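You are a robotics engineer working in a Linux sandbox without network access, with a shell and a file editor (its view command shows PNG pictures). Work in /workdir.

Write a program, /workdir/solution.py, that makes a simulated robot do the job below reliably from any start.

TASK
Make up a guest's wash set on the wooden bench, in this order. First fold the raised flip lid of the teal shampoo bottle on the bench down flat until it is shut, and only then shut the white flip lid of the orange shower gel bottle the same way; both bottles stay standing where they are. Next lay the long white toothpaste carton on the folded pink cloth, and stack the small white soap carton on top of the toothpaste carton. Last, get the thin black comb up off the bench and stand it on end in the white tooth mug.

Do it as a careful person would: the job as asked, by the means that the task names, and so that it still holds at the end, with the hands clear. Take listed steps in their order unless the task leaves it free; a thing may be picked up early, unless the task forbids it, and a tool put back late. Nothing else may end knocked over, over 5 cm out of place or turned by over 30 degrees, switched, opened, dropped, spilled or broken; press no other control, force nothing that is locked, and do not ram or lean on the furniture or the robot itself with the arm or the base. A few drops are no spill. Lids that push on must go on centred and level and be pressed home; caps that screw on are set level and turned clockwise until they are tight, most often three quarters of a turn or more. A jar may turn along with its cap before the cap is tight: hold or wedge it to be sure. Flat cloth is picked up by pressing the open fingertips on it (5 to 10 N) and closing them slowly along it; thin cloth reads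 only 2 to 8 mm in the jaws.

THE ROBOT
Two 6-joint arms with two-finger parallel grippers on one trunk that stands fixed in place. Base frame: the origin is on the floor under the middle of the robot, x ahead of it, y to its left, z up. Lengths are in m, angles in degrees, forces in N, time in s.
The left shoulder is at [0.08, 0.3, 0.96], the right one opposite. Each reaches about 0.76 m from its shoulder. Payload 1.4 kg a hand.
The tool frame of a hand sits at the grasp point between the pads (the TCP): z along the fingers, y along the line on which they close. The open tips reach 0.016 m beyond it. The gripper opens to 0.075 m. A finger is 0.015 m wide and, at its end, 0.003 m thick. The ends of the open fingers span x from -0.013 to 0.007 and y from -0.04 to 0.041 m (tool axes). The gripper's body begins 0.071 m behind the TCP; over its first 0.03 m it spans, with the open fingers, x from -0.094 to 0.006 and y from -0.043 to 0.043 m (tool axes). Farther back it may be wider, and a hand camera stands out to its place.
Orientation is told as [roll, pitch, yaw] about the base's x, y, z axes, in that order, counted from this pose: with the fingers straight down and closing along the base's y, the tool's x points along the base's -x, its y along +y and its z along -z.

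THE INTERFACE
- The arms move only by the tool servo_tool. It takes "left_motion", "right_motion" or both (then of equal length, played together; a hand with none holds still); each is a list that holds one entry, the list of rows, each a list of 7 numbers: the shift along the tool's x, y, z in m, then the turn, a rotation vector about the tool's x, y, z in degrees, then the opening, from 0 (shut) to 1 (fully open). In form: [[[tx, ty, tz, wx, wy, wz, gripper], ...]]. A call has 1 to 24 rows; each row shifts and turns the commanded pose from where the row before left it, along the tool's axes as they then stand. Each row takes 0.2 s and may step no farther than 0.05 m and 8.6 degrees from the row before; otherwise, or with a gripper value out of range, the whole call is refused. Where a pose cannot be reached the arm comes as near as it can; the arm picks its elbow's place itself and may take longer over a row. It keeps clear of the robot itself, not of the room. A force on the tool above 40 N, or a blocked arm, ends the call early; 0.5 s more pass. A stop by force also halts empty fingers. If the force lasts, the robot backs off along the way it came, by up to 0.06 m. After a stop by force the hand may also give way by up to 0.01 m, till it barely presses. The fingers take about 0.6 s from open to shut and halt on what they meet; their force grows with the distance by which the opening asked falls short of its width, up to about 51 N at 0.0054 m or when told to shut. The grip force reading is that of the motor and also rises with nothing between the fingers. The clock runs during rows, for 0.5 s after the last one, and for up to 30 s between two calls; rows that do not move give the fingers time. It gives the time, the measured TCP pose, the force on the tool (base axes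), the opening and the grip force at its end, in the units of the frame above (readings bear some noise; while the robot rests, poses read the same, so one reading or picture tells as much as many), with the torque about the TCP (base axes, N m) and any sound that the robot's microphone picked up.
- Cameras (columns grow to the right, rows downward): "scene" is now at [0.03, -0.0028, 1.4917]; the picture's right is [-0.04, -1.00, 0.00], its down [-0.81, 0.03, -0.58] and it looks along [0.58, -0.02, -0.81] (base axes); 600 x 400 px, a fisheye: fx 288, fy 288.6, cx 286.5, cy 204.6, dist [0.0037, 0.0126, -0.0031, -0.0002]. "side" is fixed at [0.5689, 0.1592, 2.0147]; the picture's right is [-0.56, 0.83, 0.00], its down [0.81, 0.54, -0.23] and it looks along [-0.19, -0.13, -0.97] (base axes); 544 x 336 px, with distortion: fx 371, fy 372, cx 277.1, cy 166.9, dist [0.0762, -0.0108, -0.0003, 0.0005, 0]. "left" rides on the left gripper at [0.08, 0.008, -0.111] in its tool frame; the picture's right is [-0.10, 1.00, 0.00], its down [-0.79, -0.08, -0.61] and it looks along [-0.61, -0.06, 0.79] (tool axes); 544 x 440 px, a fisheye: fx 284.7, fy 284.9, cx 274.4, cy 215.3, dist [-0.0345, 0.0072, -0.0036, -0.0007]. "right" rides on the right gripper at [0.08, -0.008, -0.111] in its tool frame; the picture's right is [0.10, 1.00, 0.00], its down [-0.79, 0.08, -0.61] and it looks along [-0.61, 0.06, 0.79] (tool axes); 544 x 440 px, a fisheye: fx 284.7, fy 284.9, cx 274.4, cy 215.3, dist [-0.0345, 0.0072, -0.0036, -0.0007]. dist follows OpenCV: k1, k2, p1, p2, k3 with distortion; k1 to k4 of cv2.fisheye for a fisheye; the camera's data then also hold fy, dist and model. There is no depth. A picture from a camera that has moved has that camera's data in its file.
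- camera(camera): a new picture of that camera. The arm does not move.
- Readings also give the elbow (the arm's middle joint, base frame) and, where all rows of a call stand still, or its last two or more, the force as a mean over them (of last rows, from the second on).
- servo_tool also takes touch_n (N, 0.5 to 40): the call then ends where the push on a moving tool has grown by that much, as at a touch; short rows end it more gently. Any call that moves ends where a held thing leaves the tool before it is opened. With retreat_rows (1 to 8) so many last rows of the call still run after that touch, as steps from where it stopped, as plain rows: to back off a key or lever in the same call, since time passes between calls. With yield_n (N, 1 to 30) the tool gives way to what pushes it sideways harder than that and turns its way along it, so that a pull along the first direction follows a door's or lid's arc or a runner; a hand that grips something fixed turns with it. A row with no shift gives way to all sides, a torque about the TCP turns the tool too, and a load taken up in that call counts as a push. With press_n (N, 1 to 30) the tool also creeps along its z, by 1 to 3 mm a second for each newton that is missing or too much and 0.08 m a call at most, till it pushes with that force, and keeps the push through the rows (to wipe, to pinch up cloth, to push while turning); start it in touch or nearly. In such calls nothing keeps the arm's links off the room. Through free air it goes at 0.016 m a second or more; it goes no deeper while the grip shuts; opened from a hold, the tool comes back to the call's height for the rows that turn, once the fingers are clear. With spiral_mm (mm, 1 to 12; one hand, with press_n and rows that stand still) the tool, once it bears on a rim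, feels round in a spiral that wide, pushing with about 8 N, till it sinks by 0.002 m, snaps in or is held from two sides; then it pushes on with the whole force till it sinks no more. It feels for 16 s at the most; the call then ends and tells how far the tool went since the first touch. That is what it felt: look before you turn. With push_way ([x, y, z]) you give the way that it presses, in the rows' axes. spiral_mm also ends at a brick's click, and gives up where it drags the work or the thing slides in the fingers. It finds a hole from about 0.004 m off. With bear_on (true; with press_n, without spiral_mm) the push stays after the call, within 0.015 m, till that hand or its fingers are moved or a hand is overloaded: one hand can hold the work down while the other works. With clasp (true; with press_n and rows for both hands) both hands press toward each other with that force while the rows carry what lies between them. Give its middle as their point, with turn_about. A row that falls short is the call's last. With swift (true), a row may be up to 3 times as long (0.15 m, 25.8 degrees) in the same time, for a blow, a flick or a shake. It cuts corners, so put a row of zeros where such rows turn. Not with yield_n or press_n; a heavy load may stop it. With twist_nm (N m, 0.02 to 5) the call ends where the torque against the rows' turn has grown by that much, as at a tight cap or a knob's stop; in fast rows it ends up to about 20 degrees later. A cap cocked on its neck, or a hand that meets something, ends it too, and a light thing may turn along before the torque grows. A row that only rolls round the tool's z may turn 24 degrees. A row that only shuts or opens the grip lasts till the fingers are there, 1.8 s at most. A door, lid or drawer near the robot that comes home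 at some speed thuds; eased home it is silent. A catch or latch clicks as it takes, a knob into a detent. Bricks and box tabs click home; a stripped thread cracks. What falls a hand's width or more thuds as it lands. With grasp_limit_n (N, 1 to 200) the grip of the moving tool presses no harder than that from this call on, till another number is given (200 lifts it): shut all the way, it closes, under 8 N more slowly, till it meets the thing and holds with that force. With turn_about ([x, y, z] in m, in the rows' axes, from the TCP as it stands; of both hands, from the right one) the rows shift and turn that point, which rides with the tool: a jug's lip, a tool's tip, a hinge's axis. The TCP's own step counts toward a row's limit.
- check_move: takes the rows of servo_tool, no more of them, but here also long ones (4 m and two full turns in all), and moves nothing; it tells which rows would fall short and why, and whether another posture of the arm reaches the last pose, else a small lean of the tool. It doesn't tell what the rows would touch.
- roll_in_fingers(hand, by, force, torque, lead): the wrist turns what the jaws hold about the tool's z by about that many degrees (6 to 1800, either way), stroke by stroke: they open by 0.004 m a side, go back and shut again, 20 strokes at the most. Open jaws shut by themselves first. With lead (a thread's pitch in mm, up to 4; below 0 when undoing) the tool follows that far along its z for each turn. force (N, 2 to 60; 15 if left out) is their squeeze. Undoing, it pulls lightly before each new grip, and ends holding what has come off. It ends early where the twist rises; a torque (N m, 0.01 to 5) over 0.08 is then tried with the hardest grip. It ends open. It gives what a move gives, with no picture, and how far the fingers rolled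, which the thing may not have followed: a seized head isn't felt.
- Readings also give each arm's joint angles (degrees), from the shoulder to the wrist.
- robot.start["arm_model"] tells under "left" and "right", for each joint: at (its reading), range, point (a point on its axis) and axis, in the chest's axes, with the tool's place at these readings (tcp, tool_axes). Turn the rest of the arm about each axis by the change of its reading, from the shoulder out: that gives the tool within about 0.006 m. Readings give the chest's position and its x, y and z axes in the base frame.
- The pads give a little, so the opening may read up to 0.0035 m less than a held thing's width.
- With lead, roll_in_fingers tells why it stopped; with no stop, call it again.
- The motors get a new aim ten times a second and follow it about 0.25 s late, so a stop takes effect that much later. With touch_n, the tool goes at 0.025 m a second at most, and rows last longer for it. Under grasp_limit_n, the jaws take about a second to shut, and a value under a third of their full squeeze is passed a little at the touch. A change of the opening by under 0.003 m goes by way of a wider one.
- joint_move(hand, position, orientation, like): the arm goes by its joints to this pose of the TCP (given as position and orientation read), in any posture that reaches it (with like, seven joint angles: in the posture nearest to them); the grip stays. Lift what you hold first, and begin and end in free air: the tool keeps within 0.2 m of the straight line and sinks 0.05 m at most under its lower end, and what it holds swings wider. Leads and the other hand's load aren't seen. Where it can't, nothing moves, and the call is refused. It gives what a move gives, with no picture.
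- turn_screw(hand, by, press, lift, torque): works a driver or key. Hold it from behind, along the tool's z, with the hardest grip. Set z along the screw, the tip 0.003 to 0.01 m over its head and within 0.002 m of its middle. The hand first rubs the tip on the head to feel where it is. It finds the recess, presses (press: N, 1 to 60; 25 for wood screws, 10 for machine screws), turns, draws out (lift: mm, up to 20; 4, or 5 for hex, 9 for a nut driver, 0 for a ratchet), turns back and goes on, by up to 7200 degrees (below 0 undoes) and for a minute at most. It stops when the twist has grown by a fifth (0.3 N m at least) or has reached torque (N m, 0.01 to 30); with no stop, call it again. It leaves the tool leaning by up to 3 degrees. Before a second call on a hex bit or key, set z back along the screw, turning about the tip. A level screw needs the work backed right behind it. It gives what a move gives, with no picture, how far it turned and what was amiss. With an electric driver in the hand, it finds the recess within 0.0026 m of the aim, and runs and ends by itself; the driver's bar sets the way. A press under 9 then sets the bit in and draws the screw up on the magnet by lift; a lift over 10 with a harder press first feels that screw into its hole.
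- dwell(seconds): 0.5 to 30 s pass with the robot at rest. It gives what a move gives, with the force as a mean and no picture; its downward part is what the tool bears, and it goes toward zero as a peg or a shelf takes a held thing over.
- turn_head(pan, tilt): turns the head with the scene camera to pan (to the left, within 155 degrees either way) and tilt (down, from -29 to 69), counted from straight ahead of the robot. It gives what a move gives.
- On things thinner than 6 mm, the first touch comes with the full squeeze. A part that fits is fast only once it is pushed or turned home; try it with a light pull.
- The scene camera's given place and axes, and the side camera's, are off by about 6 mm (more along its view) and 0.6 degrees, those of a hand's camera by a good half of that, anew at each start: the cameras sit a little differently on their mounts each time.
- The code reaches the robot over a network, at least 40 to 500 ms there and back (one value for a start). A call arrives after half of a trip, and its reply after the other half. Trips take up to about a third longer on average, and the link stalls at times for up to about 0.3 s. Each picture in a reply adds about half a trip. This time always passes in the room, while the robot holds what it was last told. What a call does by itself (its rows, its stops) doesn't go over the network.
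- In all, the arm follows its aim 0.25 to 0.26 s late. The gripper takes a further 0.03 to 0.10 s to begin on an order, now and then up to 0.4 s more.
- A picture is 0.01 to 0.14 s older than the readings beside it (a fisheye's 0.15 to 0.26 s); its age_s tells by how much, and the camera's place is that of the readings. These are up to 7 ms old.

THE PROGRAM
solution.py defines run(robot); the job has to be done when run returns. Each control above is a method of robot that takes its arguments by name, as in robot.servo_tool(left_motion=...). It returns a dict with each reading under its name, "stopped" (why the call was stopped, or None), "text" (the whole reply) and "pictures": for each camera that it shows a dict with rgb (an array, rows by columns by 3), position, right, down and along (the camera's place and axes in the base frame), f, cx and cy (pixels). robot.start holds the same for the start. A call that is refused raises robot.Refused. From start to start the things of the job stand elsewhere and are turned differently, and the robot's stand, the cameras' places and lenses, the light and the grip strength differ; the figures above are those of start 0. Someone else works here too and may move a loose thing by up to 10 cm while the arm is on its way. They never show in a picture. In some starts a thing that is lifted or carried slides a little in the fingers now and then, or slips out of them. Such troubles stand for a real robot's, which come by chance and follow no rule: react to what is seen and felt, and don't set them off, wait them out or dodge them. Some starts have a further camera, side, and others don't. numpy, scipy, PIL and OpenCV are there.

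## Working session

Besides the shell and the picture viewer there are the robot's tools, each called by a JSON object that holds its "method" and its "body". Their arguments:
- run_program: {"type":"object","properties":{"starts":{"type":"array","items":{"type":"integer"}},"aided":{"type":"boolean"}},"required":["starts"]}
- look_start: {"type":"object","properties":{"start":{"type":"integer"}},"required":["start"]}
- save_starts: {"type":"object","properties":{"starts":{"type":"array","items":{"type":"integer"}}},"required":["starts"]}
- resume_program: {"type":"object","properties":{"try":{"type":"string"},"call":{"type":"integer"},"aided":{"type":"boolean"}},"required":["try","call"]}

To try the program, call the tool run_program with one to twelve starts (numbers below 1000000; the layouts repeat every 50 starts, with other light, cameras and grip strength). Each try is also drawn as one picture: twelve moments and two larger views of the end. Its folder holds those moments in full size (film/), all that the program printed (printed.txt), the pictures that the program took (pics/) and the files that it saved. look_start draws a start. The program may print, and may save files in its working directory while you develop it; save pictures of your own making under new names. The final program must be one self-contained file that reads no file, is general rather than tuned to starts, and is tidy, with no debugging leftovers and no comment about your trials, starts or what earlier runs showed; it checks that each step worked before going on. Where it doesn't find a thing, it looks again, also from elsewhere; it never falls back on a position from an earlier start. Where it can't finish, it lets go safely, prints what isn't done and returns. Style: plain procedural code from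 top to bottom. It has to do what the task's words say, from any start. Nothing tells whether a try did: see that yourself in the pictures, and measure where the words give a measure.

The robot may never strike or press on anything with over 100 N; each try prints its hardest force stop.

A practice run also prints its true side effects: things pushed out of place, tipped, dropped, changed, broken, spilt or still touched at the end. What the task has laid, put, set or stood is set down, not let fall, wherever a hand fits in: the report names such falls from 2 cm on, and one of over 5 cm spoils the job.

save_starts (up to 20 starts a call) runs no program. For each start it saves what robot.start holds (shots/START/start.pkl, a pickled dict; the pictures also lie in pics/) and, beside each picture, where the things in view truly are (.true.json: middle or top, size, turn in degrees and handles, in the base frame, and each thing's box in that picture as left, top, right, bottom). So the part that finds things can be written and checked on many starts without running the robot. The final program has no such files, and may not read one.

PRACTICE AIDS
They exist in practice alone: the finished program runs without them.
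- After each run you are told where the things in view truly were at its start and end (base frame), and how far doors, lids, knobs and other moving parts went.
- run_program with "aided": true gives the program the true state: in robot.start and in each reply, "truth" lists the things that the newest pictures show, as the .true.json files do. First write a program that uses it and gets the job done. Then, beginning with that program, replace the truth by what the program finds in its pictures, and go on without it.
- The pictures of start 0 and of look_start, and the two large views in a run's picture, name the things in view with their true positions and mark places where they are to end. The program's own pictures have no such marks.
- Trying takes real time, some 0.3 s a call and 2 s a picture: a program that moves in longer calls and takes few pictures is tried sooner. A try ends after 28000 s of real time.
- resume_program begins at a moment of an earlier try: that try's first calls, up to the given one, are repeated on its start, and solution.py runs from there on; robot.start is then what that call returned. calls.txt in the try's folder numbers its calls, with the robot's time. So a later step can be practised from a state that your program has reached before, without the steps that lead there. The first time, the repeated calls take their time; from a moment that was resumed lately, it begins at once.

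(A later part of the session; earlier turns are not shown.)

```bash
cd /workdir && cat src/d_plan.py
```

```text
# ---------------------------------------------------------------- choosing poses and paths

def clearance(hand, joints, gap, load=None, touch=()):
    """How far an arm, with a load (name, pose in the hand), keeps from everything.

    The load may come up against the bodies named in touch, and so may the fingers, save the mug."""
    frames, carried = links(hand, joints), load[0] if load else None
    parts = [(part, pose, "link") for _, part, pose in link_solids(hand, frames)[1:]]
    parts += [(part, pose, "finger") for _, part, pose in finger_solids(hand, frames[-1], gap)]
    parts += [(part, frames[-1] @ load[1], "load") for part in (SHAPES[carried] if load else [])]
    points = np.concatenate([placed(pose, part["skin"]) for part, pose, _ in parts], -2)
    radius = np.concatenate([np.full(len(part["skin"]), part["radius"]) for part, _, _ in parts])
    kinds = np.concatenate([np.full(len(part["skin"]), kind) for part, _, kind in parts])
    working = kinds != "link"
    clutter = clutter_at(points)
    room = np.maximum(points[..., Z] - BENCH_TOP - clutter, -placed(inverse(pose_of(BENCH)), points)[..., X] - 0.01)
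    room[working & (clutter == 0) & (BENCH in touch)] = 1.0
    other = HANDS[hand == "left"]
    obstacles = thing_solids((carried,)) + link_solids(other, links(other, true_joints(other)))
    for owner, part, pose in obstacles + [("trunk", part, shift()) for part in TRUNK]:
        near = length(points - placed(pose, part["middle"][None])) < part["size"] + 0.06 + radius
        if owner in touch:
            near &= kinds != "load" if owner == MUG else ~working
        room[near] = np.minimum(room[near], distance_to(part, pose, points[near]))
    return (room - radius).min(-1)


def distance_to(part, pose, points):
    return (placed(inverse(pose), points) @ part["planes"][:, :3].T + part["planes"][:, 3]).max(-1)


def strain(joints):
    """The cost of a posture near the joints' limits or with a nearly straight elbow."""
    room = joint_room(joints)
    cost = 2 * ramp(room, 14 * DEG, 4 * DEG) + 2 * ramp(joints[..., 2], 45 * DEG, 22 * DEG)
    return np.where(room > 0, cost + 20 * ramp(room, 4 * DEG, 0), np.inf)


def easiest(hand, routes, costs, gap, load=None, touch=(), least=0.004, ample=0.025):
    """Of some routes, each a row of tool poses, the one that costs least with its strain and tightness: (cost, index)."""
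    joints = joints_for(hand, routes)
    costs = costs + strain(joints).max(-1)
    best = (np.inf, None)
    for batch in np.array_split(np.argsort(costs), len(costs) // 12 + 1):
        batch = batch[costs[batch] < best[0] - 0.2]
        if not len(batch):
            break
        room = clearance(hand, joints[batch], gap, load, touch).min(-1)
        tightness = 4 * ramp(room, ample, least) ** 2 + 20 * ramp(room, least, least - 0.004)
        totals = np.where(room > least - 0.004, costs[batch] + tightness, np.inf)
        if totals.min() < best[0]:
            best = (totals.min(), batch[totals.argmin()])
    return best


def joint_line(hand, start, end, distance, angle):
    """Postures evenly spaced from after start up to end, no farther apart at the tool than a distance and an angle."""
    tools = links(hand, np.linspace(start, end, 9))[-1]
    shifts, turns = difference(tools[:-1], tools[1:])
    count = int(8 * max(length(shifts).max() / distance, length(turns).max() / angle)) + 1
    return np.linspace(start, end, count + 1)[1:]


def waypoints(hand, ends, seed):
    """Postures to go by between two others: their tool poses raised and drawn in, and mixtures of those."""
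    tools = links(hand, ends)[-1]
    inward = unit((SHOULDER[hand] - tools)[:, :3, 3] * [1, 1, 0])
    up, back = combinations((0.02, 0.04, 0.07, 0.11, 0.16, 0.24), (0.0, 0.04, 0.1, 0.16))[..., None, None]
    raised = joints_for(hand, shift(*np.moveaxis(back * inward + up * [0, 0, 1], -1, 0)) @ tools).reshape(-1, 6)
    random = np.random.default_rng(seed)
    mixed = raised[random.integers(len(raised), size=(150, 6)), np.arange(6)] + random.normal(0, 0.2, (150, 6))
    return np.clip(np.concatenate([raised, mixed]), LOWEST + 4 * DEG, HIGHEST - 4 * DEG)


def free_path(hand, goal, gap, load, room, seed=0):
    """Waypoints from where the arm is to a posture, keeping room from everything wherever the two ends allow.

    The legs of the shortest way are checked and priced one by one, till that way stays the shortest."""
    ends = np.array([true_joints(hand), goal])
    nodes = np.concatenate([ends, waypoints(hand, ends, seed)])
    clear = clearance(hand, nodes, gap, load)
    usable = (clear > min(room, clear[:2].min())) | (np.arange(len(nodes)) < 2)
    nodes, clear = nodes[usable], clear[usable]
    heights = links(hand, nodes)[-1][:, Z, 3]
    tolls = 0.1 + 3 * np.maximum(heights - heights[:2].max(), 0) + ramp(clear, room, 0)
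    costs, lacking = length(nodes[:, None] - nodes) + tolls, {}
    while len(lacking) < 500:
        before, way = dijkstra(costs, indices=0, return_predecessors=True)[1], [1]
        while way[0]:
            way.insert(0, before[way[0]])
        legs = list(zip(way, way[1:]))
        if all(leg in lacking for leg in legs):
            if max(lacking[leg] for leg in legs) < 0.003 * (seed + 1):
                return nodes[way[1:]]
            break
        a, b = next(leg for leg in legs if leg not in lacking)
        steps = joint_line(hand, nodes[a], nodes[b], 0.015, 5 * DEG)
        gone = 0.002 * np.arange(1, len(steps) + 1)
        wanted = np.minimum(room, np.minimum(clear[a] + gone, clear[b] + gone[-1] - gone) - 0.004)
        lacking[a, b] = max(0, (wanted - clearance(hand, steps, gap, load)).max())
        costs[a, b] += 400 * lacking[a, b]
        if lacking[a, b] > 0.004:
            costs[:, [node for node in (a, b) if node > 1]] += 0.05
        if load:
            carried = (links(hand, steps)[-1] @ load[1])[:, :3, 3]
            costs[a, b] += ramp(placed(inverse(pose_of(BENCH)), carried)[:, X], 0.02, -0.02).sum() / 8
    if seed == 3:
        raise RuntimeError("no clear path")
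    return free_path(hand, goal, gap, load, room, seed + 1)


def backed_off(poses, distance):
    """Tool poses drawn back along the fingers and upward."""
    return shift(*np.moveaxis(distance * unit([0, 0, 0.6] - poses[..., :3, Z]), -1, 0)) @ poses


def grips(name):
    """Ways to grip a thing across its width, in its own frame: (open hand, hand once it has squared the thing, cost).

    The hand may lean about the closing line, and come in skewed or rolled where it can't reach otherwise."""
    if name == COMB:
        side, back, lean, skew, roll = combinations((0, 180), (-0.076, -0.068, -0.06, -0.05, 0.05, 0.06, 0.068, 0.076),
                                                    (-38, -32, -25, -15, -5, 5, 15, 25, 35, 44), (-24, -12, 0, 12, 24), (0,))
        cost, tips = abs(abs(back) - 0.06) / 0.015 + ((lean * np.sign(back) - 22) / 20) ** 2, 0.0
    else:
        backs = (0, 0.015, 0.03, 0.045, 0.06, 0.075) if name == PASTE else (0, 0.01, 0.02, 0.03)
        side, back, lean, skew, roll = combinations((0, 180), backs, (-15, 0, 10, 20, 28, 35, 42, 48),
                                                    (-24, -12, 0, 12, 24), (-24, -16, -8, 0, 8, 16, 24))
        cost, tips = (back / SIZE[name][X] / 0.22) ** 2 + ((lean - 20) / 25) ** 2, 0.009

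    def hand_at(skewed, rolled):
        turned = turn(Z, (side + skewed) * DEG) @ turn(X, rolled * DEG) @ turn(Y, -lean * DEG) @ DOWN
        lowest = np.min([placed(pose, part["skin"])[..., Z].min(-1)
                         for _, part, pose in finger_solids("", turned, OPEN_GAP[name])], 0)
        return shift(-back * np.cos(side * DEG), 0, tips * (1 - abs(rolled) / 40) - lowest) @ turned

    opened, squared = hand_at(skew, roll), hand_at(0, 0)
    approach = np.stack([backed_off(opened, distance) for distance in (0, 0.01, 0.02, 0.03)], 1)
    spare = np.min([distance_to(SHAPES[name][0], shift(), placed(pose, part["skin"])).min((1, 2))
                    for _, part, pose in finger_solids("", approach, OPEN_GAP[name])], 0)
    fits = spare > 0.003
    return opened[fits], squared[fits], (cost + abs(skew) / 8 + abs(roll) / 4 + 3 * ramp(spare, 0.006, 0.003))[fits]


OPEN_GAP = {PASTE: FULL_GAP, SOAP: FULL_GAP, COMB: 0.058}
GRIPS = {name: grips(name) for name in OPEN_GAP}
NEAR = {PASTE: 0.04, SOAP: 0.04, COMB: 0.018}
LIFT = 0.03
RAKE = 0.035
SHUT_GAP = 0.01


def pick_routes(hand, name, grasps):
    """For each grasp: where to look from, where to look again, the grasp, and the lift."""
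    inward = unit((SHOULDER[hand] - grasps)[..., :3, 3] * [1, 1, 0])
    hover = shift(*np.moveaxis(0.015 * inward, -1, 0)) @ backed_off(grasps, 0.08)
    return np.stack([hover, backed_off(grasps, NEAR[name]), grasps, shift(z=LIFT) @ grasps], -3)


def rake_routes():
    """Ways to hook the shut fingertips behind the comb and draw it away from what stands near it: (routes, costs).

    A route, in the comb's frame, is where to look from, above the far edge, down behind it, drawn along, and lifted."""
    side, along, yaw, lean = combinations((-90, 90), (-0.02, -0.01, 0, 0.01, 0.02), (-30, -15, 0, 15, 30), (20, 30, 40, 48))
    hand = turn(Z, yaw * DEG) @ turn(Y, -lean * DEG) @ DOWN @ shift(x=-FINGERTIP[0, X], z=-FINGERTIP[0, Z])
    down = shift(SIZE[COMB][Y] / 2 + 0.009, along) @ hand
    poses = [backed_off(down, 0.08), shift(z=0.015) @ down, down, shift(x=-RAKE - 0.007) @ down,
             shift(x=-RAKE - 0.004, z=0.03) @ down]
    routes = turn(Z, side * DEG)[:, None] @ np.stack(poses, 1)
    ends = turn(Z, side * DEG) @ shift(x=-RAKE) @ turn(Z, -side * DEG)
    return routes, ends, abs(along) / 0.01 + abs(yaw) / 20 + abs(lean - 30) / 15


def plan_rake():
    """The hand, the route and the comb's pose after it, or None if no rake keeps the comb on the bench."""
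    routes, ends, costs = rake_routes()
    pose = pose_of(COMB)
    on_bench = placed(inverse(pose_of(BENCH)) @ pose @ ends, np.zeros((1, 3)))[:, 0, X] > 0.022
    corners = placed(pose @ ends, SHAPES[COMB][0]["skin"])
    room = np.min([distance_to(part, there, corners).min(-1) for _, part, there in thing_solids((COMB,))], 0)
    costs = np.where(on_bench & (room > 0.01), costs, np.inf)
    (_, index), hand = min(((easiest(hand, pose @ routes, costs, SHUT_GAP, touch=(COMB, BENCH), least=-0.002, ample=0.012), hand)
                            for hand in HANDS), key=lambda plan: plan[0][0])
    return None if index is None else (hand, routes[index], ends[index])


def goals(hand, name):
    """Where a thing is to go: (its poses, their costs, what it will touch there)."""
    if name == COMB:
        yaw, end, lean = combinations(np.arange(0, 360, 10), (-1, 1), (-8, 0, 8))
        upright = turn(Z, yaw * DEG) @ turn(Y, (lean - 90) * DEG) @ shift(x=SIZE[COMB][X] / 2) @ turn(Z, (1 - end) * 90 * DEG)
        poses = shift(*pose_of(MUG)[:2, 3], BENCH_TOP + 0.007) @ upright
        poses = shift(*(-0.05 * poses[:, :3, X] * end[:, None] * [1, 1, 0]).T) @ poses
        return np.concatenate([poses, poses @ turn(X, np.pi)]), np.tile(abs(lean) / 5, 2), (MUG, BENCH)
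    base = pose_of(CLOTH if name == PASTE else PASTE)
    middle = placed(base, np.array([[0, 0, SIZE[CLOTH if name == PASTE else PASTE][Z]]]))[0]
    inward = unit((SHOULDER[hand][:3, 3] - middle) * [1, 1, 0])
    yaw, nearer = combinations(np.arange(0, 360, 10) * DEG, (0, 0.01, 0.02, 0.03))
    if name == PASTE:
        off_line = np.sin(heading(base) + yaw - np.arctan2(inward[Y], inward[X]))
        too_far = np.clip(length(SHOULDER[hand][:2, 3] - middle[:2]) - 0.675, 0, 0.02)
        costs, touch = 0.4 * abs(np.cos(2 * yaw)) + 2 * off_line ** 2 + ((nearer - too_far) / 0.012) ** 2, (CLOTH,)
    else:
        inward = base[:3, X] * np.sign(base[:3, X] @ inward)
        costs, touch = 3 * abs(np.sin(yaw)) + (nearer / 0.012) ** 2, (PASTE,)
    return shift(*(middle + nearer[:, None] * inward).T) @ turn(Z, heading(base) + yaw), costs, touch


def spare_places(name, near):
    """Places on the bench where a thing might be put down, the cheapest near a point: (poses, costs, what it will touch)."""
    x, y, yaw = combinations(pose_of(BENCH)[X, 3] + np.arange(0.04, 0.32, 0.03), np.arange(-0.54, 0.55, 0.03),
                             np.arange(0, 360, 20) * DEG)
    poses = shift(x, y, BENCH_TOP) @ turn(Z, yaw)
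    on_bench = placed(inverse(pose_of(BENCH)) @ poses, box(*SIZE[name]))[..., X].min(-1) > 0.015
    return poses[on_bench], np.hypot(x - near[X], y - near[Y])[on_bench] / 0.06, (BENCH,)


def place_routes(name, poses, in_hand):
    """For each pose of the thing: the tool above it, half way down, there, and drawn back."""
    there = poses @ inverse(in_hand)
    standing = abs(poses[..., Z, X]) > 0.5
    up = np.where(standing[..., None], 0.118 * poses[..., :3, X] * np.sign(poses[..., Z, X])[..., None], [0, 0, LIFT])
    away = np.where(standing[..., None, None], there @ shift(z=-0.07), backed_off(there, 0.07))
    return np.stack([shift(*np.moveaxis(share * up, -1, 0)) @ there for share in (1, 0.5, 0)] + [away], -3)


def plan_place(hand, name, in_hand, places):
    poses, costs, touch = places
    routes = place_routes(name, poses, in_hand)
    return easiest(hand, routes, costs, OPEN_GAP[name] if name == COMB else FULL_GAP, (name, in_hand), touch, least=0.008)


def onward_costs(hand, name):
    """For each grip, what it costs to bring the thing to its goal with it."""
    squared, which = np.unique(GRIPS[name][1].round(6), axis=0, return_inverse=True)
    places = goals(hand, name)
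    return np.array([plan_place(hand, name, inverse(grip), places)[0] for grip in squared])[which.ravel()]


def plan_pick(hand, name, pose, onward):
    """The best grip on a thing at a pose: (cost, index of the grip)."""
    opened, _, costs = GRIPS[name]
    actual, belief["pose"][name] = belief["pose"][name], pose
    touch = (name, BENCH) if surface_under(pose[:3, 3]) == BENCH_TOP else (name, BENCH, CLOTH)
    routes = pick_routes(hand, name, pose @ opened)
    routes = np.concatenate([routes, routes[:, :2].mean(1, keepdims=True)], 1)
    best = easiest(hand, routes, costs + onward, OPEN_GAP[name], touch=touch, ample=0.018)
    belief["pose"][name] = actual
    return best


def plan_viewpoint(hand, point, bearing, twist=0.0, room=0.035):
    """A tool pose from which the hand's camera sees a point clear of the fingers, looking about along a bearing."""
    aside = (-28, 28) if held_by(hand) else (0,)
    way, down, distance, roll, pan = combinations(np.arange(-90, 91, 15), (25, 35, 45, 55, 65), (0.22, 0.27, 0.32, 0.38),
                                                  (-40, -20, 0, 20, 40), aside)
    facing = shift(*point) @ turn(Z, bearing + way * DEG) @ turn(Y, (90 + down) * DEG) @ turn(Z, (90 + roll) * DEG)
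    eyes = facing @ shift(z=-distance) @ turn(Y, pan * DEG) @ turn(X, -12 * DEG)
    standing = [item for item in thing_solids() if length(item[2][:2, 3] - point[:2]) > 0.05]
    costs = abs(way) / 30 + abs(down - 45) / 20 + abs(distance - 0.28) / 0.08 + abs(roll - twist) / 30
    costs += 10 * covered(point, eyes[:, :3, 3], standing, 0.02)
    routes, name = (eyes @ inverse(belief["pose"][hand]))[:, None], held_by(hand)
    index = easiest(hand, routes, costs, FULL_GAP, name and (name, belief["pose"][name]), least=room, ample=room + 0.02)[1]
    return None if index is None else routes[index, 0]
```

```bash
cd /workdir && cat src/e_move.py
```

```text
# ---------------------------------------------------------------- moving and looking

FRICTION = np.array([0.15, 0.4, 0.45, 0.35, 0.42, 0.38]) * DEG
PAD = np.array([[0.0, 0.0, 0.016]])


def send(robot, hand, rows, **options):
    reply = robot.servo_tool(**{hand + "_motion": [rows]}, **options)
    note_joints(hand, read_pose(reply, hand))
    arms[hand]["gap"] = reply[hand + "_finger_gap"]
    if reply["stopped"]:
        arms[hand].update(aim=arms[hand]["joints"], way=np.zeros(6))
        raise RuntimeError(reply["stopped"])
    return reply


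def grips_width_of(hand, name):
    return abs(arms[hand]["gap"] - SIZE[name][Y]) < 0.007


def follow(robot, hand, path, pressing=False):
    """Go through true postures. The aims lead by the joints' friction and by the droop seen after the last free move."""
    arm = arms[hand]
    wanted = path - joint_error(hand, path)
    stops = [arm["aim"]]
    for before, posture in zip(np.vstack([arm["joints"], wanted]), wanted):
        arm["way"] = np.where(abs(posture - before) > 0.08 * DEG, np.sign(posture - before), arm["way"])
        stops.append(posture + arm["droop"] + FRICTION * arm["way"])
    stops = np.array(stops)
    pace = 0.7 if held_by(hand) else 1.0
    aims = [stops[:1]] + [joint_line(hand, a, b, 0.04 * pace, 7 * DEG * pace) for a, b in zip(stops, stops[1:])]
    tools = links(hand, np.concatenate(aims + [stops[-1:]]))[-1]
    shifts, turns = difference(tools[:-1], tools[1:])
    rows = np.c_[shifts, turns / DEG, np.full(len(shifts), arm["opening"])].tolist()
    heard = [send(robot, hand, rows[i:i + 24]).get("heard") for i in range(0, len(rows), 24)]
    arm["aim"] = stops[-1]
    if not pressing:
        arm["droop"] = arm["aim"] - arm["joints"] - FRICTION * arm["way"]
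        if abs(arm["droop"]).max() > 6 * DEG:
            arm.update(aim=arm["joints"], droop=np.zeros(6), way=np.zeros(6))
            raise RuntimeError("the arm fell short")
    if held_by(hand) and not grips_width_of(hand, held_by(hand)):
        raise RuntimeError("lost the " + held_by(hand))
    return heard


def glide(robot, hand, goal, pressing=False):
    """Move the tool along a straight line."""
    start = tool(hand)
    offset, rotation = difference(start, goal)
    count = int(max(length(offset) / 0.015, length(rotation) / (4 * DEG))) + 1
    shares = np.arange(1, count + 1)[:, None] / count
    steps = shift(*(shares * offset).T)
    steps[:, :3, :3] = Rotation.from_rotvec(shares * rotation).as_matrix()
    path = joints_for(hand, start @ steps)
    if joint_room(path[-1]) < 0:
        raise RuntimeError("out of reach")
    return follow(robot, hand, path, pressing)


def off_by(hand, goal, point=PAD):
    return (placed(tool(hand), point) - placed(goal, point))[0]


def settle(robot, hand, goal, point=PAD):
    """Glide to a pose and take out what is left, as it shows at a point of the tool."""
    for _ in range(3):
        if length(off_by(hand, goal, point)) > 0.002 or length(difference(tool(hand), goal)[1]) > 0.8 * DEG:
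            glide(robot, hand, goal)


def travel(robot, hand, goal, room=0.02):
    """Go to a posture by a clear path."""
    name = held_by(hand)
    gap = max(arms[hand]["gap"], arms[hand]["opening"] * FULL_GAP)
    if abs(goal - true_joints(hand)).max() > 1.5 * DEG:
        follow(robot, hand, free_path(hand, goal, gap, name and (name, belief["pose"][name]), room))


def set_fingers(robot, hand, gap, force=30):
    arms[hand]["opening"] = gap / FULL_GAP
    send(robot, hand, [[0, 0, 0, 0, 0, 0, gap / FULL_GAP]] * 2, grasp_limit_n=force)


def bear_down(robot, hand, goal, depths):
    """Aim ever deeper under a pose, till the tool stays behind because it bears on something."""
    for depth in depths:
        glide(robot, hand, shift(z=-depth) @ goal, pressing=True)
        if off_by(hand, goal)[Z] + depth > 0.004:
            return True
    return False


def look(robot, camera, target=None):
    view = view_of(camera, robot.camera(camera=camera)["pictures"][camera])
    if BENCH not in belief["pose"]:
        find_bench(view)
    view["seen"] = take_in(view, target)
    return view


def bearing_of(hand, point):
    return np.arctan2(*(point - SHOULDER[hand][:3, 3])[1::-1])


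def look_at(robot, hand, point, aside=0.0, twist=0.0, room=0.035, target=None):
    """Bring a hand's camera to see a point. Gives the view, or None if there is no such place."""
    goal = plan_viewpoint(hand, point, bearing_of(hand, point) + aside * DEG, twist, room)
    if goal is None:
        return None
    travel(robot, hand, joints_for(hand, goal), room)
    return look(robot, hand, target)


def park(robot, hand):
    travel(robot, hand, PARKED[hand])


def nearer_hand(point):
    return HANDS[int(point[Y] < 0.05)]


def find(robot, names):
    """See from above where things are; look from elsewhere for those of them that don't show."""
    wanted = set(names) - look(robot, "scene", names[0])["seen"]
    for name in wanted - belief["missing"]:
        point = pose_of(name)[:3, 3]
        view = look_at(robot, nearer_hand(point), point, target=name)
        park(robot, nearer_hand(point))
        wanted -= view["seen"] if view else set()
    for pan, tilt in ((25, 45), (-25, 55), (0, 50)) if wanted else ():
        robot.turn_head(pan=pan, tilt=tilt)
        wanted -= look(robot, "scene")["seen"]
    for y, aside in itertools.product((0.35, -0.3, 0.15, -0.1), (-30, 30)):
        if wanted:
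            point = np.array([pose_of(BENCH)[X, 3] + 0.14, y, BENCH_TOP])
            view = look_at(robot, nearer_hand(point), point, aside)
            park(robot, nearer_hand(point))
            wanted -= view["seen"] if view else set()
    if wanted:
        raise RuntimeError("can't find the " + " or the ".join(sorted(wanted)))


def survey(robot):
    """Clear the head's view, find the things, and learn each arm's errors from a few looks at them."""
    robot.turn_head(pan=0, tilt=50)
    for hand in HANDS:
        glide(robot, hand, shift(z=0.1) @ tool(hand))
        follow(robot, hand, PARKED[hand][None])
    views = []

    def keep(view):
        if view and view["seen"]:
            views.append((view, pose_of(view["camera"]), robot_solids(view["camera"])))
            map_clutter(views)

    keep(look(robot, "scene"))
    for hand, names in (("left", (SOAP, CLOTH, PASTE)), ("right", (SHAMPOO, COMB, MUG))):
        for name, aside, twist, room in zip(names, (0, 25, -25), (0, -35, 35), (0.06, 0.045, 0.035)):
            if name not in belief["missing"]:
                keep(look_at(robot, hand, pose_of(name)[:3, 3] + [0, 0, 0.03], aside, twist, room))
        park(robot, hand)
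    if belief["missing"]:
        find(robot, sorted(belief["missing"]))
        map_clutter(views)
```

```bash
cd /workdir && cat src/f_task.py; cat mk.sh; cat dev/hooks.py
```

```text
# ---------------------------------------------------------------- the lids

LID_PUSHER = shift(z=0.016)
# Where the fingertips go, as (forward, up) from the hinge. They meet the lid rising and well below its rim:
# a level push at the rim jams the lid and tips the bottle.
LID_LOOK = (-0.06, 0.04)
LID_SWEEP = ((-0.036, 0.004), (-0.028, 0.012), (-0.02, 0.02), (-0.016, 0.025), (-0.011, 0.03), (-0.003, 0.032),
             (0.005, 0.032), (0.013, 0.031), (0.022, 0.026), (0.027, 0.02), (0.03, 0.014))
LID_CLEAR = (0.025, 0.04)


def lid_poses(name, turned, marks):
    forward, up = np.array(marks, float).T
    return pose_of(name) @ HINGES[name] @ shift(forward, 0, up) @ turned[..., None, :, :] @ inverse(LID_PUSHER)


def plan_lid(name):
    """The hand and its orientation, in the bottle's frame, for folding a lid down."""
    yaw, lean = combinations(np.arange(-40, 41, 10), (50, 55, 60, 65, 70, 75))
    turned = turn(Z, yaw * DEG) @ turn(Y, -lean * DEG) @ DOWN
    routes = lid_poses(name, turned, (LID_LOOK, LID_SWEEP[0], LID_SWEEP[-1], LID_CLEAR))
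    (_, index), hand = min(((easiest(hand, routes, abs(yaw) / 15 + abs(lean - 65) / 10, SHUT_GAP, touch=(name,)), hand)
                            for hand in HANDS), key=lambda plan: plan[0][0])
    if index is None:
        raise RuntimeError("can't reach the lid")
    return hand, turned[index]


def lid_looks_shut(view, name):
    """Whether a picture fits better with the lid down than raised; the belief takes the better one."""
    before, trials = copy.deepcopy(belief), []
    for angle in (LID_OPEN, 0.0):
        belief.update(copy.deepcopy(before))
        belief["lid"][name] = angle
        matched, expected = fit(view)[name]
        trials.append((matched - 0.5 * expected, copy.deepcopy(belief)))
    belief.update(max(trials, key=lambda trial: trial[0])[1])
    return trials[1][0] > max(trials[0][0], 0)


def shut_lid(robot, name):
    find(robot, (name,))
    hand, turned = plan_lid(name)
    set_fingers(robot, hand, SHUT_GAP)
    travel(robot, hand, joints_for(hand, lid_poses(name, turned, [LID_LOOK])[0]))
    if name not in look(robot, hand, name)["seen"]:
        raise RuntimeError("the bottle isn't where it was")
    settle(robot, hand, lid_poses(name, turned, LID_SWEEP[:1])[0])
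    if name not in look(robot, hand, name)["seen"]:
        raise RuntimeError("the bottle isn't where it was")
    sweep = lid_poses(name, turned, LID_SWEEP)
    settle(robot, hand, sweep[0])
    clicked, pressed = "click" in follow(robot, hand, joints_for(hand, sweep[1:]), pressing=True), False
    for depth in np.arange(0.004, 0.04, 0.004):
        if not clicked and not pressed:
            clicked = "click" in glide(robot, hand, shift(z=-depth) @ sweep[-1], pressing=True)
            pressed = off_by(hand, sweep[-1])[Z] + depth > 0.02
    for pose in lid_poses(name, turned, (LID_CLEAR, LID_LOOK)):
        glide(robot, hand, pose)
    blur(name, 0.001, 0.2 * DEG)
    shut = lid_looks_shut(view_of(hand, robot.camera(camera=hand)["pictures"][hand]), name)
    park(robot, hand)
    return shut and (clicked or pressed)


# ---------------------------------------------------------------- picking up and setting down

def best_pick(name, pose, onward):
    """The best way for either hand to pick a thing up from a pose: (cost, grip, hand)."""
    return min(((*plan_pick(hand, name, pose, onward[hand]), hand) for hand in HANDS), key=lambda plan: plan[0])


def plan_stopover(hand, name, grip, onward):
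    """A place to put a gripped thing down, from where a new grip brings it to its goal: (cost, pose)."""
    in_hand, simple = inverse(GRIPS[name][1][grip]), GRIPS[name][2] < 2
    poses, costs, touch = spare_places(name, pose_of(name)[:3, 3])
    reachable = np.isfinite(strain(joints_for(hand, place_routes(name, poses, in_hand))).max(-1))
    poses, costs = poses[reachable], costs[reachable]
    hovers = backed_off(poses[:, None] @ GRIPS[name][0][simple], 0.05)
    costs = costs + np.min([(strain(joints_for(taker, hovers)) + (GRIPS[name][2] + onward[taker])[simple]).min(-1)
                            for taker in HANDS], 0)
    best = (np.inf, None)
    for _ in range(25):
        cost, index = plan_place(hand, name, in_hand, (poses, costs, touch))
        if index is None or cost > best[0] - 1:
            break
        best = min(best, (cost + best_pick(name, poses[index], onward)[0] / 2, poses[index]), key=lambda plan: plan[0])
        costs[index] = np.inf
    return best


def plan_transfer(name):
    """How to move a thing: (cost, hand, grip, pose of a handier place to bring it to first or None)."""
    onward = {hand: onward_costs(hand, name) for hand in HANDS}
    cost, grip, hand = best_pick(name, pose_of(name), onward)
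    plans = [(cost, hand, grip, None)]
    if cost > 9:
        cost, grip, hand = best_pick(name, pose_of(name), dict.fromkeys(HANDS, 0.0))
        if grip is not None:
            extra, stopover = plan_stopover(hand, name, grip, onward)
            plans.append((cost + extra + 4, hand, grip, stopover))
    return min(plans, key=lambda plan: plan[0])


def moved_since(name, pose):
    corners = box(*SIZE[name])
    return length(placed(pose_of(name), corners) - placed(pose, corners)).max()


def pick_up(robot, name):
    """Come near a thing, looking again on the way, grip it and lift it. Gives the hand and the place planned for it."""
    hand = None
    for _ in range(4):
        planned, last_hand = pose_of(name).copy(), hand
        cost, hand, grip, stopover = plan_transfer(name)
        if np.isinf(cost):
            raise RuntimeError("can't reach the " + name)
        if last_hand not in (None, hand):
            park(robot, last_hand)
        opened, squared = GRIPS[name][0][grip], GRIPS[name][1][grip]
        set_fingers(robot, hand, OPEN_GAP[name])
        travel(robot, hand, joints_for(hand, pick_routes(hand, name, planned @ opened)[0]))
        if name not in look(robot, hand, name)["seen"]:
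            raise RuntimeError("the " + name + " isn't where it was")
        if moved_since(name, planned) > 0.012:
            continue
        settle(robot, hand, pick_routes(hand, name, pose_of(name) @ opened)[1])
        if name in look(robot, hand, name)["seen"] and moved_since(name, planned) < 0.016:
            break
        glide(robot, hand, backed_off(tool(hand), 0.04))
    else:
        raise RuntimeError("the " + name + " can't be made out from near")
    _, near, grasp, _ = pick_routes(hand, name, pose_of(name) @ opened)
    settle(robot, hand, near)
    if name == COMB:
        glide(robot, hand, backed_off(grasp, 0.008))
        bear_down(robot, hand, grasp, (0.007, 0.011, 0.015))
    else:
        glide(robot, hand, backed_off(grasp, 0.018), pressing=True)
        glide(robot, hand, grasp, pressing=True)
        if length(off_by(hand, grasp)) > 0.012:
            raise RuntimeError("the fingers came down on something")
    set_fingers(robot, hand, 0.0)
    belief["handled"].add(name)
    if not grips_width_of(hand, name):
        raise RuntimeError("missed the " + name)
    put(name, inverse(squared), IN_FINGERS, hand)
    glide(robot, hand, shift(z=LIFT) @ grasp)
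    settle(robot, hand, shift(z=LIFT) @ grasp)
    look(robot, hand)
    return hand, stopover


def set_down(robot, hand, name, places):
    """Carry the held thing to the best of the places that a function gives, lower it till it rests, and let go."""
    for _ in range(4):
        index = plan_place(hand, name, belief["pose"][name], places())[1]
        if index is None:
            raise RuntimeError("can't set the " + name + " down as it is held")
        planned = place_routes(name, places()[0][index], belief["pose"][name])[0]
        travel(robot, hand, joints_for(hand, planned))
        look(robot, "scene", places()[2][0])
        look(robot, hand)
        if belief["missing"] & set(places()[2]):
            raise RuntimeError("the place for the " + name + " isn't where it was")
        goal = places()[0][index]
        above, half_way, there, away = route = place_routes(name, goal, belief["pose"][name])
        offset, rotation = difference(planned, above)
        if length(offset) < 0.012 and length(rotation) < 5 * DEG and joint_room(joints_for(hand, route)).min() > DEG:
            break
    else:
        raise RuntimeError("the " + name + " won't keep still")
    corners = placed(goal, box(*SIZE[name]))
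    foot = placed(inverse(there), corners[np.argsort(corners[:, Z])[:8]].mean(0)[None])
    settle(robot, hand, above, foot)
    if name == COMB:
        for share in (0.25, 0.45, 0.7):
            step = shift(*(share * (there - above)[:3, 3])) @ above
            glide(robot, hand, step, pressing=True)
            if off_by(hand, step)[Z] > 0.012:
                glide(robot, hand, above)
                raise RuntimeError("the comb caught on the mug")
    else:
        settle(robot, hand, half_way, foot)
    if not bear_down(robot, hand, there, (0.0, 0.005, 0.01, 0.015, 0.02, 0.025)):
        raise RuntimeError("nothing bears the " + name)
    let_go(robot, hand, name)
    glide(robot, hand, tool(hand) @ inverse(there) @ away)


def let_go(robot, hand, name):
    put(name, pose_of(name), SET_DOWN)
    set_fingers(robot, hand, FULL_GAP)


def lose(name):
    """Take a thing to have fallen flat about under where it was; the comb, if that was the mug, may stand in it."""
    pose = pose_of(name)
    put(name, shift(*pose[:2, 3], surface_under(pose[:3, 3])) @ turn(Z, heading(pose)), DISTURBED)
    belief["missing"].add(name)
    if name == COMB and lies_over(MUG, pose[:3, 3], 0.03):
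        del belief["pose"][COMB]


def transfer(robot, name, onto):
    """Bring a thing to its goal, by way of a new grip where needed. Gives the hand that set it down there."""
    for _ in range(3):
        hand, stopover = belief["holder"].get(name), None
        if not hand:
            find(robot, (name, onto))
            hand, stopover = pick_up(robot, name)
        if stopover is None:
            set_down(robot, hand, name, lambda: goals(hand, name))
            return hand
        poses, _, touch = spare_places(name, stopover[:3, 3])
        offsets, turns = difference(stopover, poses)
        places = (np.r_[stopover[None], poses], np.r_[0, 1 + length(offsets) / 0.02 + length(turns) / 0.2], touch)
        set_down(robot, hand, name, lambda: places)
        look(robot, hand, name)
        park(robot, hand)
    raise RuntimeError("found no grip that brings the " + name + " to its place")


def rests_on(name, base):
    """Whether a thing lies level on another, well inside its edges."""
    pose = pose_of(name)
    height = placed(inverse(pose_of(base)), pose[None, :3, 3])[0, Z]
    return lies_over(base, pose[:3, 3], -0.2 * SIZE[base][Y]) and abs(height - SIZE[base][Z]) < 0.014 and pose[Z, Z] > 0.98


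def lay_carton(robot, name):
    base = CLOTH if name == PASTE else PASTE
    hand = transfer(robot, name, base)
    look(robot, hand, name)
    park(robot, hand)
    find(robot, (name, CLOTH))
    return rests_on(PASTE, CLOTH) and rests_on(name, base)


def comb_in_mug(view):
    """Whether a dark strip rises out of the mug's mouth in one of the ways that the comb can lean there."""
    eye, rim = pose_of(view["camera"]), placed(pose_of(MUG), np.array([[0, 0, SIZE[MUG][Z]]]))[0]
    way, lean = combinations(np.arange(0, 360, 4), np.arange(0, 25, 2)) * DEG
    axes = pose_of(MUG) @ turn(Z, way) @ shift(x=-0.045 * lean, z=0.009) @ turn(Y, lean)
    points = placed(axes, block([0], [0], np.linspace(0.04, 0.16, 25)))
    rays = points - eye[:3, 3]
    in_mouth = length(eye[:3, 3] + rays * (rim[Z] - eye[Z, 3]) / rays[..., Z:] - rim) < 0.031
    pixels, clear = project(view, eye, points)
    clear &= in_mouth | (points[..., Z] > rim[Z])
    clear &= ~covered(eye[:3, 3], points, thing_solids((MUG, COMB)) + robot_solids(view["camera"]), 0.004)
    width = int(0.06 * view["lens"]["f"] / length(rim - eye[:3, 3]))
    darker = cv2.morphologyEx(view["maps"]["light"], cv2.MORPH_BLACKHAT, np.ones((width, width)))
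    darkness = np.minimum(sample(np.minimum(darker, 0.2 - view["maps"]["light"]), pixels), 0.7)
    inside, outside = ((darkness * part).sum(1) / np.maximum(part.sum(1), 3) for part in (clear & in_mouth, clear & ~in_mouth))
    return np.minimum(inside, outside).max() > (0.6 if view["camera"] in HANDS else 0.4)


def comb_stands(robot):
    """Whether the comb shows in the mug, from above or else from nearer."""
    mouth = pose_of(MUG)[:3, 3] + [0, 0, SIZE[MUG][Z]]
    hand = nearer_hand(mouth)
    for aside in (None, -20, 40):
        view = look(robot, "scene", MUG) if aside is None else look_at(robot, hand, mouth, aside, target=MUG)
        belief["pose"].pop(COMB, None)
        belief["missing"].add(COMB)
        park(robot, hand)
        if view and comb_in_mug(view):
            return True
    return False


def rake_comb(robot, hand, route, end):
    """Draw the comb along the bench with the shut fingertips."""
    planned = pose_of(COMB).copy()
    set_fingers(robot, hand, SHUT_GAP)
    travel(robot, hand, joints_for(hand, planned @ route[0]))
    for pose in (backed_off(route[1], 0.02), route[1]):
        if COMB not in look(robot, hand, COMB)["seen"] or moved_since(COMB, planned) > 0.016:
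            raise RuntimeError("the comb isn't where it was")
        settle(robot, hand, pose_of(COMB) @ pose)
    _, _, down, drawn, lifted = pose_of(COMB) @ route
    bear_down(robot, hand, down, (0.005, 0.009, 0.013))
    glide(robot, hand, shift(z=-0.007) @ drawn, pressing=True)
    put(COMB, pose_of(COMB) @ end, JUST_FOUND)
    glide(robot, hand, lifted)
    park(robot, hand)


def stand_comb(robot, name):
    if comb_may_be_in_mug() and comb_stands(robot):
        return True
    for _ in range(0 if belief["holder"].get(COMB) else 2):
        find(robot, (COMB, MUG))
        rake = plan_transfer(COMB)[0] > 7 and plan_rake()
        if not rake:
            break
        rake_comb(robot, *rake)
    hand = transfer(robot, name, MUG)
    lose(COMB)
    park(robot, hand)
    return comb_stands(robot)


# ---------------------------------------------------------------- the job

def clear_hands(robot):
    """After a trouble: put down what is held, open the hands and take them out of the way."""
    for hand in HANDS:
        name = held_by(hand)
        if name:
            set_fingers(robot, hand, 0.0)
        if name and arms[hand]["gap"] > 0.02:
            places = spare_places(name, pose_of(name)[:3, 3])
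            set_down(robot, hand, name, lambda: places)
        elif name:
            lose(name)
        if abs(true_joints(hand) - PARKED[hand]).max() > 5 * DEG:
            if arms[hand]["opening"] == 0:
                set_fingers(robot, hand, FULL_GAP if name != COMB else OPEN_GAP[COMB])
            routes = np.stack([backed_off(tool(hand), 0.05), tool(hand) @ shift(z=-0.05), shift(z=0.03) @ tool(hand)])
            index = easiest(hand, routes[:, None], np.arange(3.0), arms[hand]["gap"], least=-0.01)[1]
            if index is not None:
                glide(robot, hand, routes[index])
            park(robot, hand)


def give_up_hold(robot, hand):
    """Lower what is still held till something bears it, and let go."""
    start = tool(hand)
    bear_down(robot, hand, start, np.arange(0.005, start[Z, 3] - BENCH_TOP + 0.01, 0.005))
    let_go(robot, hand, held_by(hand))
    glide(robot, hand, backed_off(tool(hand), 0.05))


STEPS = (("shut the shampoo bottle's lid", shut_lid, SHAMPOO),
         ("shut the shower gel bottle's lid", shut_lid, GEL),
         ("lay the toothpaste carton on the cloth", lay_carton, PASTE),
         ("stack the soap carton on the toothpaste carton", lay_carton, SOAP),
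         ("stand the comb in the mug", stand_comb, COMB))


def attempt(robot, action, *arguments):
    try:
        return action(robot, *arguments)
    except (RuntimeError, robot.Refused) as trouble:
        print("Trouble:", trouble)
        return False


def run(robot):
    begin(robot.start)
    attempt(robot, survey)
    for number, (_, action, name) in enumerate(STEPS):
        for _ in range(10):
            if attempt(robot, action, name):
                break
            attempt(robot, clear_hands)
        else:
            for hand in filter(held_by, HANDS):
                attempt(robot, give_up_hold, hand)
            print("Not done:", "; ".join(text for text, _, _ in STEPS[number:]))
            return
    print("The wash set is made up.")
#!/bin/sh
cd /workdir
if [ "$1" = final ]; then cat src/?_*.py > solution.py; else cat src/?_*.py dev/hooks.py > solution.py; fi
python -c "import ast;ast.parse(open('solution.py').read())" && wc -l solution.py


# ================= dev hooks
import pickle, time, traceback, sys
np.set_printoptions(suppress=True,precision=1,linewidth=220)
TRUE={SHAMPOO:'shampoo bottle',GEL:'shower gel bottle',CLOTH:'folded cleaning cloth',MUG:'tooth mug',PASTE:'toothpaste box',SOAP:'soap box',COMB:'comb'}
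SHORT={SHAMPOO:'teal',GEL:'oran',CLOTH:'clot',MUG:'mug',PASTE:'past',SOAP:'soap',COMB:'comb',BENCH:'bnch','left fingers':'fing','right fingers':'fing'}
DEV={'n':0,'truth':{},'depth':0,'tally':None,'clock':0,'f':None}
def log(*a):
    if DEV['f'] is None: DEV['f']=open('out.txt','w')
    DEV['f'].write('%3d '%DEV['n']+' '*DEV['depth']+' '.join(str(x) for x in a)+'\n'); DEV['f'].flush()
class Proxy:
    def __init__(s,r): s.r=r; s.start=r.start; s.Refused=r.Refused
    def __getattr__(s,k):
        f=getattr(s.r,k)
        def g(**kw):
            DEV['n']+=1; r=f(**kw); DEV['last']=r
            if k=='camera': DEV['truth']={t['name']:t for t in (r.get('truth') or [])}; DEV['pic']=r['pictures'][kw['camera']]
            if r.get('stopped') or r.get('heard'): log('!!',k,'stopped',r.get('stopped'),'heard',r.get('heard'))
            return r
        return g
def _err(n):
    T=DEV['truth']
    if n not in belief['pose'] or TRUE[n] not in T: return ''
    p=pose_of(n); t=T[TRUE[n]]; c=placed(p,np.array([[0,0,SIZE[n][2]/2]]))[0]; per=90 if n==CLOTH else 180
    e=(c-t['centre'])*1000
    return '[%.0f %.0f %.0f%s]'%(*e,'' if n==MUG or t.get('tilt',0)>20 else ' %.0fd'%((heading(p)/DEG-t.get('yaw',0)+(90 if n in LIDS else 0)+per/2)%per-per/2))
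def _overlay(view):
    im=(np.clip(view['rgb']/255,0,1)**.75*255).astype(np.uint8); eye=pose_of(view['camera'])
    try:
        o,c,p,n,_=outlines(view)
        for a in project(view,eye,p)[0]: cv2.circle(im,tuple(np.round(a).astype(int)),1,(0,255,0),-1)
    except Exception: pass
    cv2.putText(im,'%d %s'%(DEV['n'],view['camera']),(4,16),0,.55,(255,255,0),2)
    cv2.imwrite('ov_%03d.jpg'%DEV['n'],im[...,::-1],[1,88])
_fit=fit
def fit(view):
    t=_fit(view); DEV['tallies'].append(t); return t
DEV['tallies']=[]
_view_of=view_of
def view_of(camera,picture):
    pickle.dump((camera,belief,arms,cameras,terrain['height'],picture,DEV['truth']),open('st_%03d.pkl'%DEV['n'],'wb'))
    return _view_of(camera,picture)
_take_in=take_in
def take_in(view,target=None):
    DEV['tallies']=[]; t0=time.process_time(); seen=_take_in(view,target); k=len(DEV['tallies']); dt=time.process_time()-t0
    b=copy.deepcopy(belief); t=_fit(view); belief.update(b)
    log('look',view['camera'][0],'f%d'%k,' '.join('%s%s %d/%d%s'%('' if n in seen or n not in THINGS else '?',SHORT[n],*t[n],_err(n) if n in THINGS else '') for n in t if t[n][1] and n!=BENCH),('MISSING '+' '.join(SHORT[n] for n in belief['missing'])) if belief['missing'] else '')
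    _overlay(view); return seen
def _gdesc(n,g):
    o=GRIPS[n][0][g]; r=Rotation.from_matrix((o@DOWN)[:3,:3]).as_euler('ZXY',degrees=True)
    return 'x%.0f yaw%.0f roll%.0f lean%.0f'%(o[0,3]*1000,r[0],r[1],-r[2])
def _wrap(name,after=None,before=True):
    f=globals()[name]
    def g(*a,**k):
        if before: log('>',name,*[SHORT.get(x,x) for x in a if isinstance(x,str)]); DEV['depth']+=1
        try: r=f(*a,**k)
        finally:
            if before: DEV['depth']-=1
        if after: log('=',name,after(r,*a,**k))
        return r
    globals()[name]=g
for _n in ('survey','find','pick_up','set_down','rake_comb','clear_hands'):
    if _n in globals(): _wrap(_n)
_wrap('plan_transfer',lambda r,n:'%.1f %s %s %s'%(r[0],r[1],r[2] is not None and _gdesc(n,r[2]),r[3] is not None and r[3][:2,3]*100),False)
_wrap('plan_lid',lambda r,n:(r[0],Rotation.from_matrix((r[1]@DOWN)[:3,:3]).as_euler('ZXY',degrees=True)),False)
_wrap('lid_looks_shut',lambda r,v,n:(_overlay(v),r,[t[n] for t in DEV['tallies'][-2:]],DEV['truth'].get(TRUE[n]+' flip lid',{}).get('now'))[1:],False)
_wrap('comb_in_mug',lambda r,*a:r,False)
_wrap('rests_on',lambda r,n,b:(r,SHORT[n],placed(inverse(pose_of(b)),pose_of(n)[None,:3,3])[0]*1000),False)
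_wrap('set_fingers',lambda r,rb,h,g,*a:'%s %.3f -> %.4f'%(h[0],g,arms[h]['gap']),False)
_wrap('bear_down',lambda r,rb,h,g,d:(r,off_by(h,g)*1000),False)
_wrap('settle',lambda r,rb,h,g,p=PAD:(off_by(h,g,p)*1000,round(length(difference(tool(h),g)[1])/DEG,1)),False)
_wrap('free_path',lambda r,h,g,*a:(h[0],len(r),(g/DEG).round()),False)
def attempt(robot, action, *arguments):
    log('#',action.__name__,*arguments); t0=time.process_time()
    try:
        r=action(robot, *arguments); log('# ->',r,'cpu %.0f'%(time.process_time()-t0)); return r
    except (RuntimeError, robot.Refused) as trouble:
        tb=traceback.extract_tb(sys.exc_info()[2]); log('TROUBLE',trouble,[f.name for f in tb if f.name not in('g','attempt')])
        print("Trouble at",DEV['n'],trouble); return False
_run=run
def run(robot):
    try: _run(Proxy(robot))
    except Exception:
        log(traceback.format_exc()); raise
```

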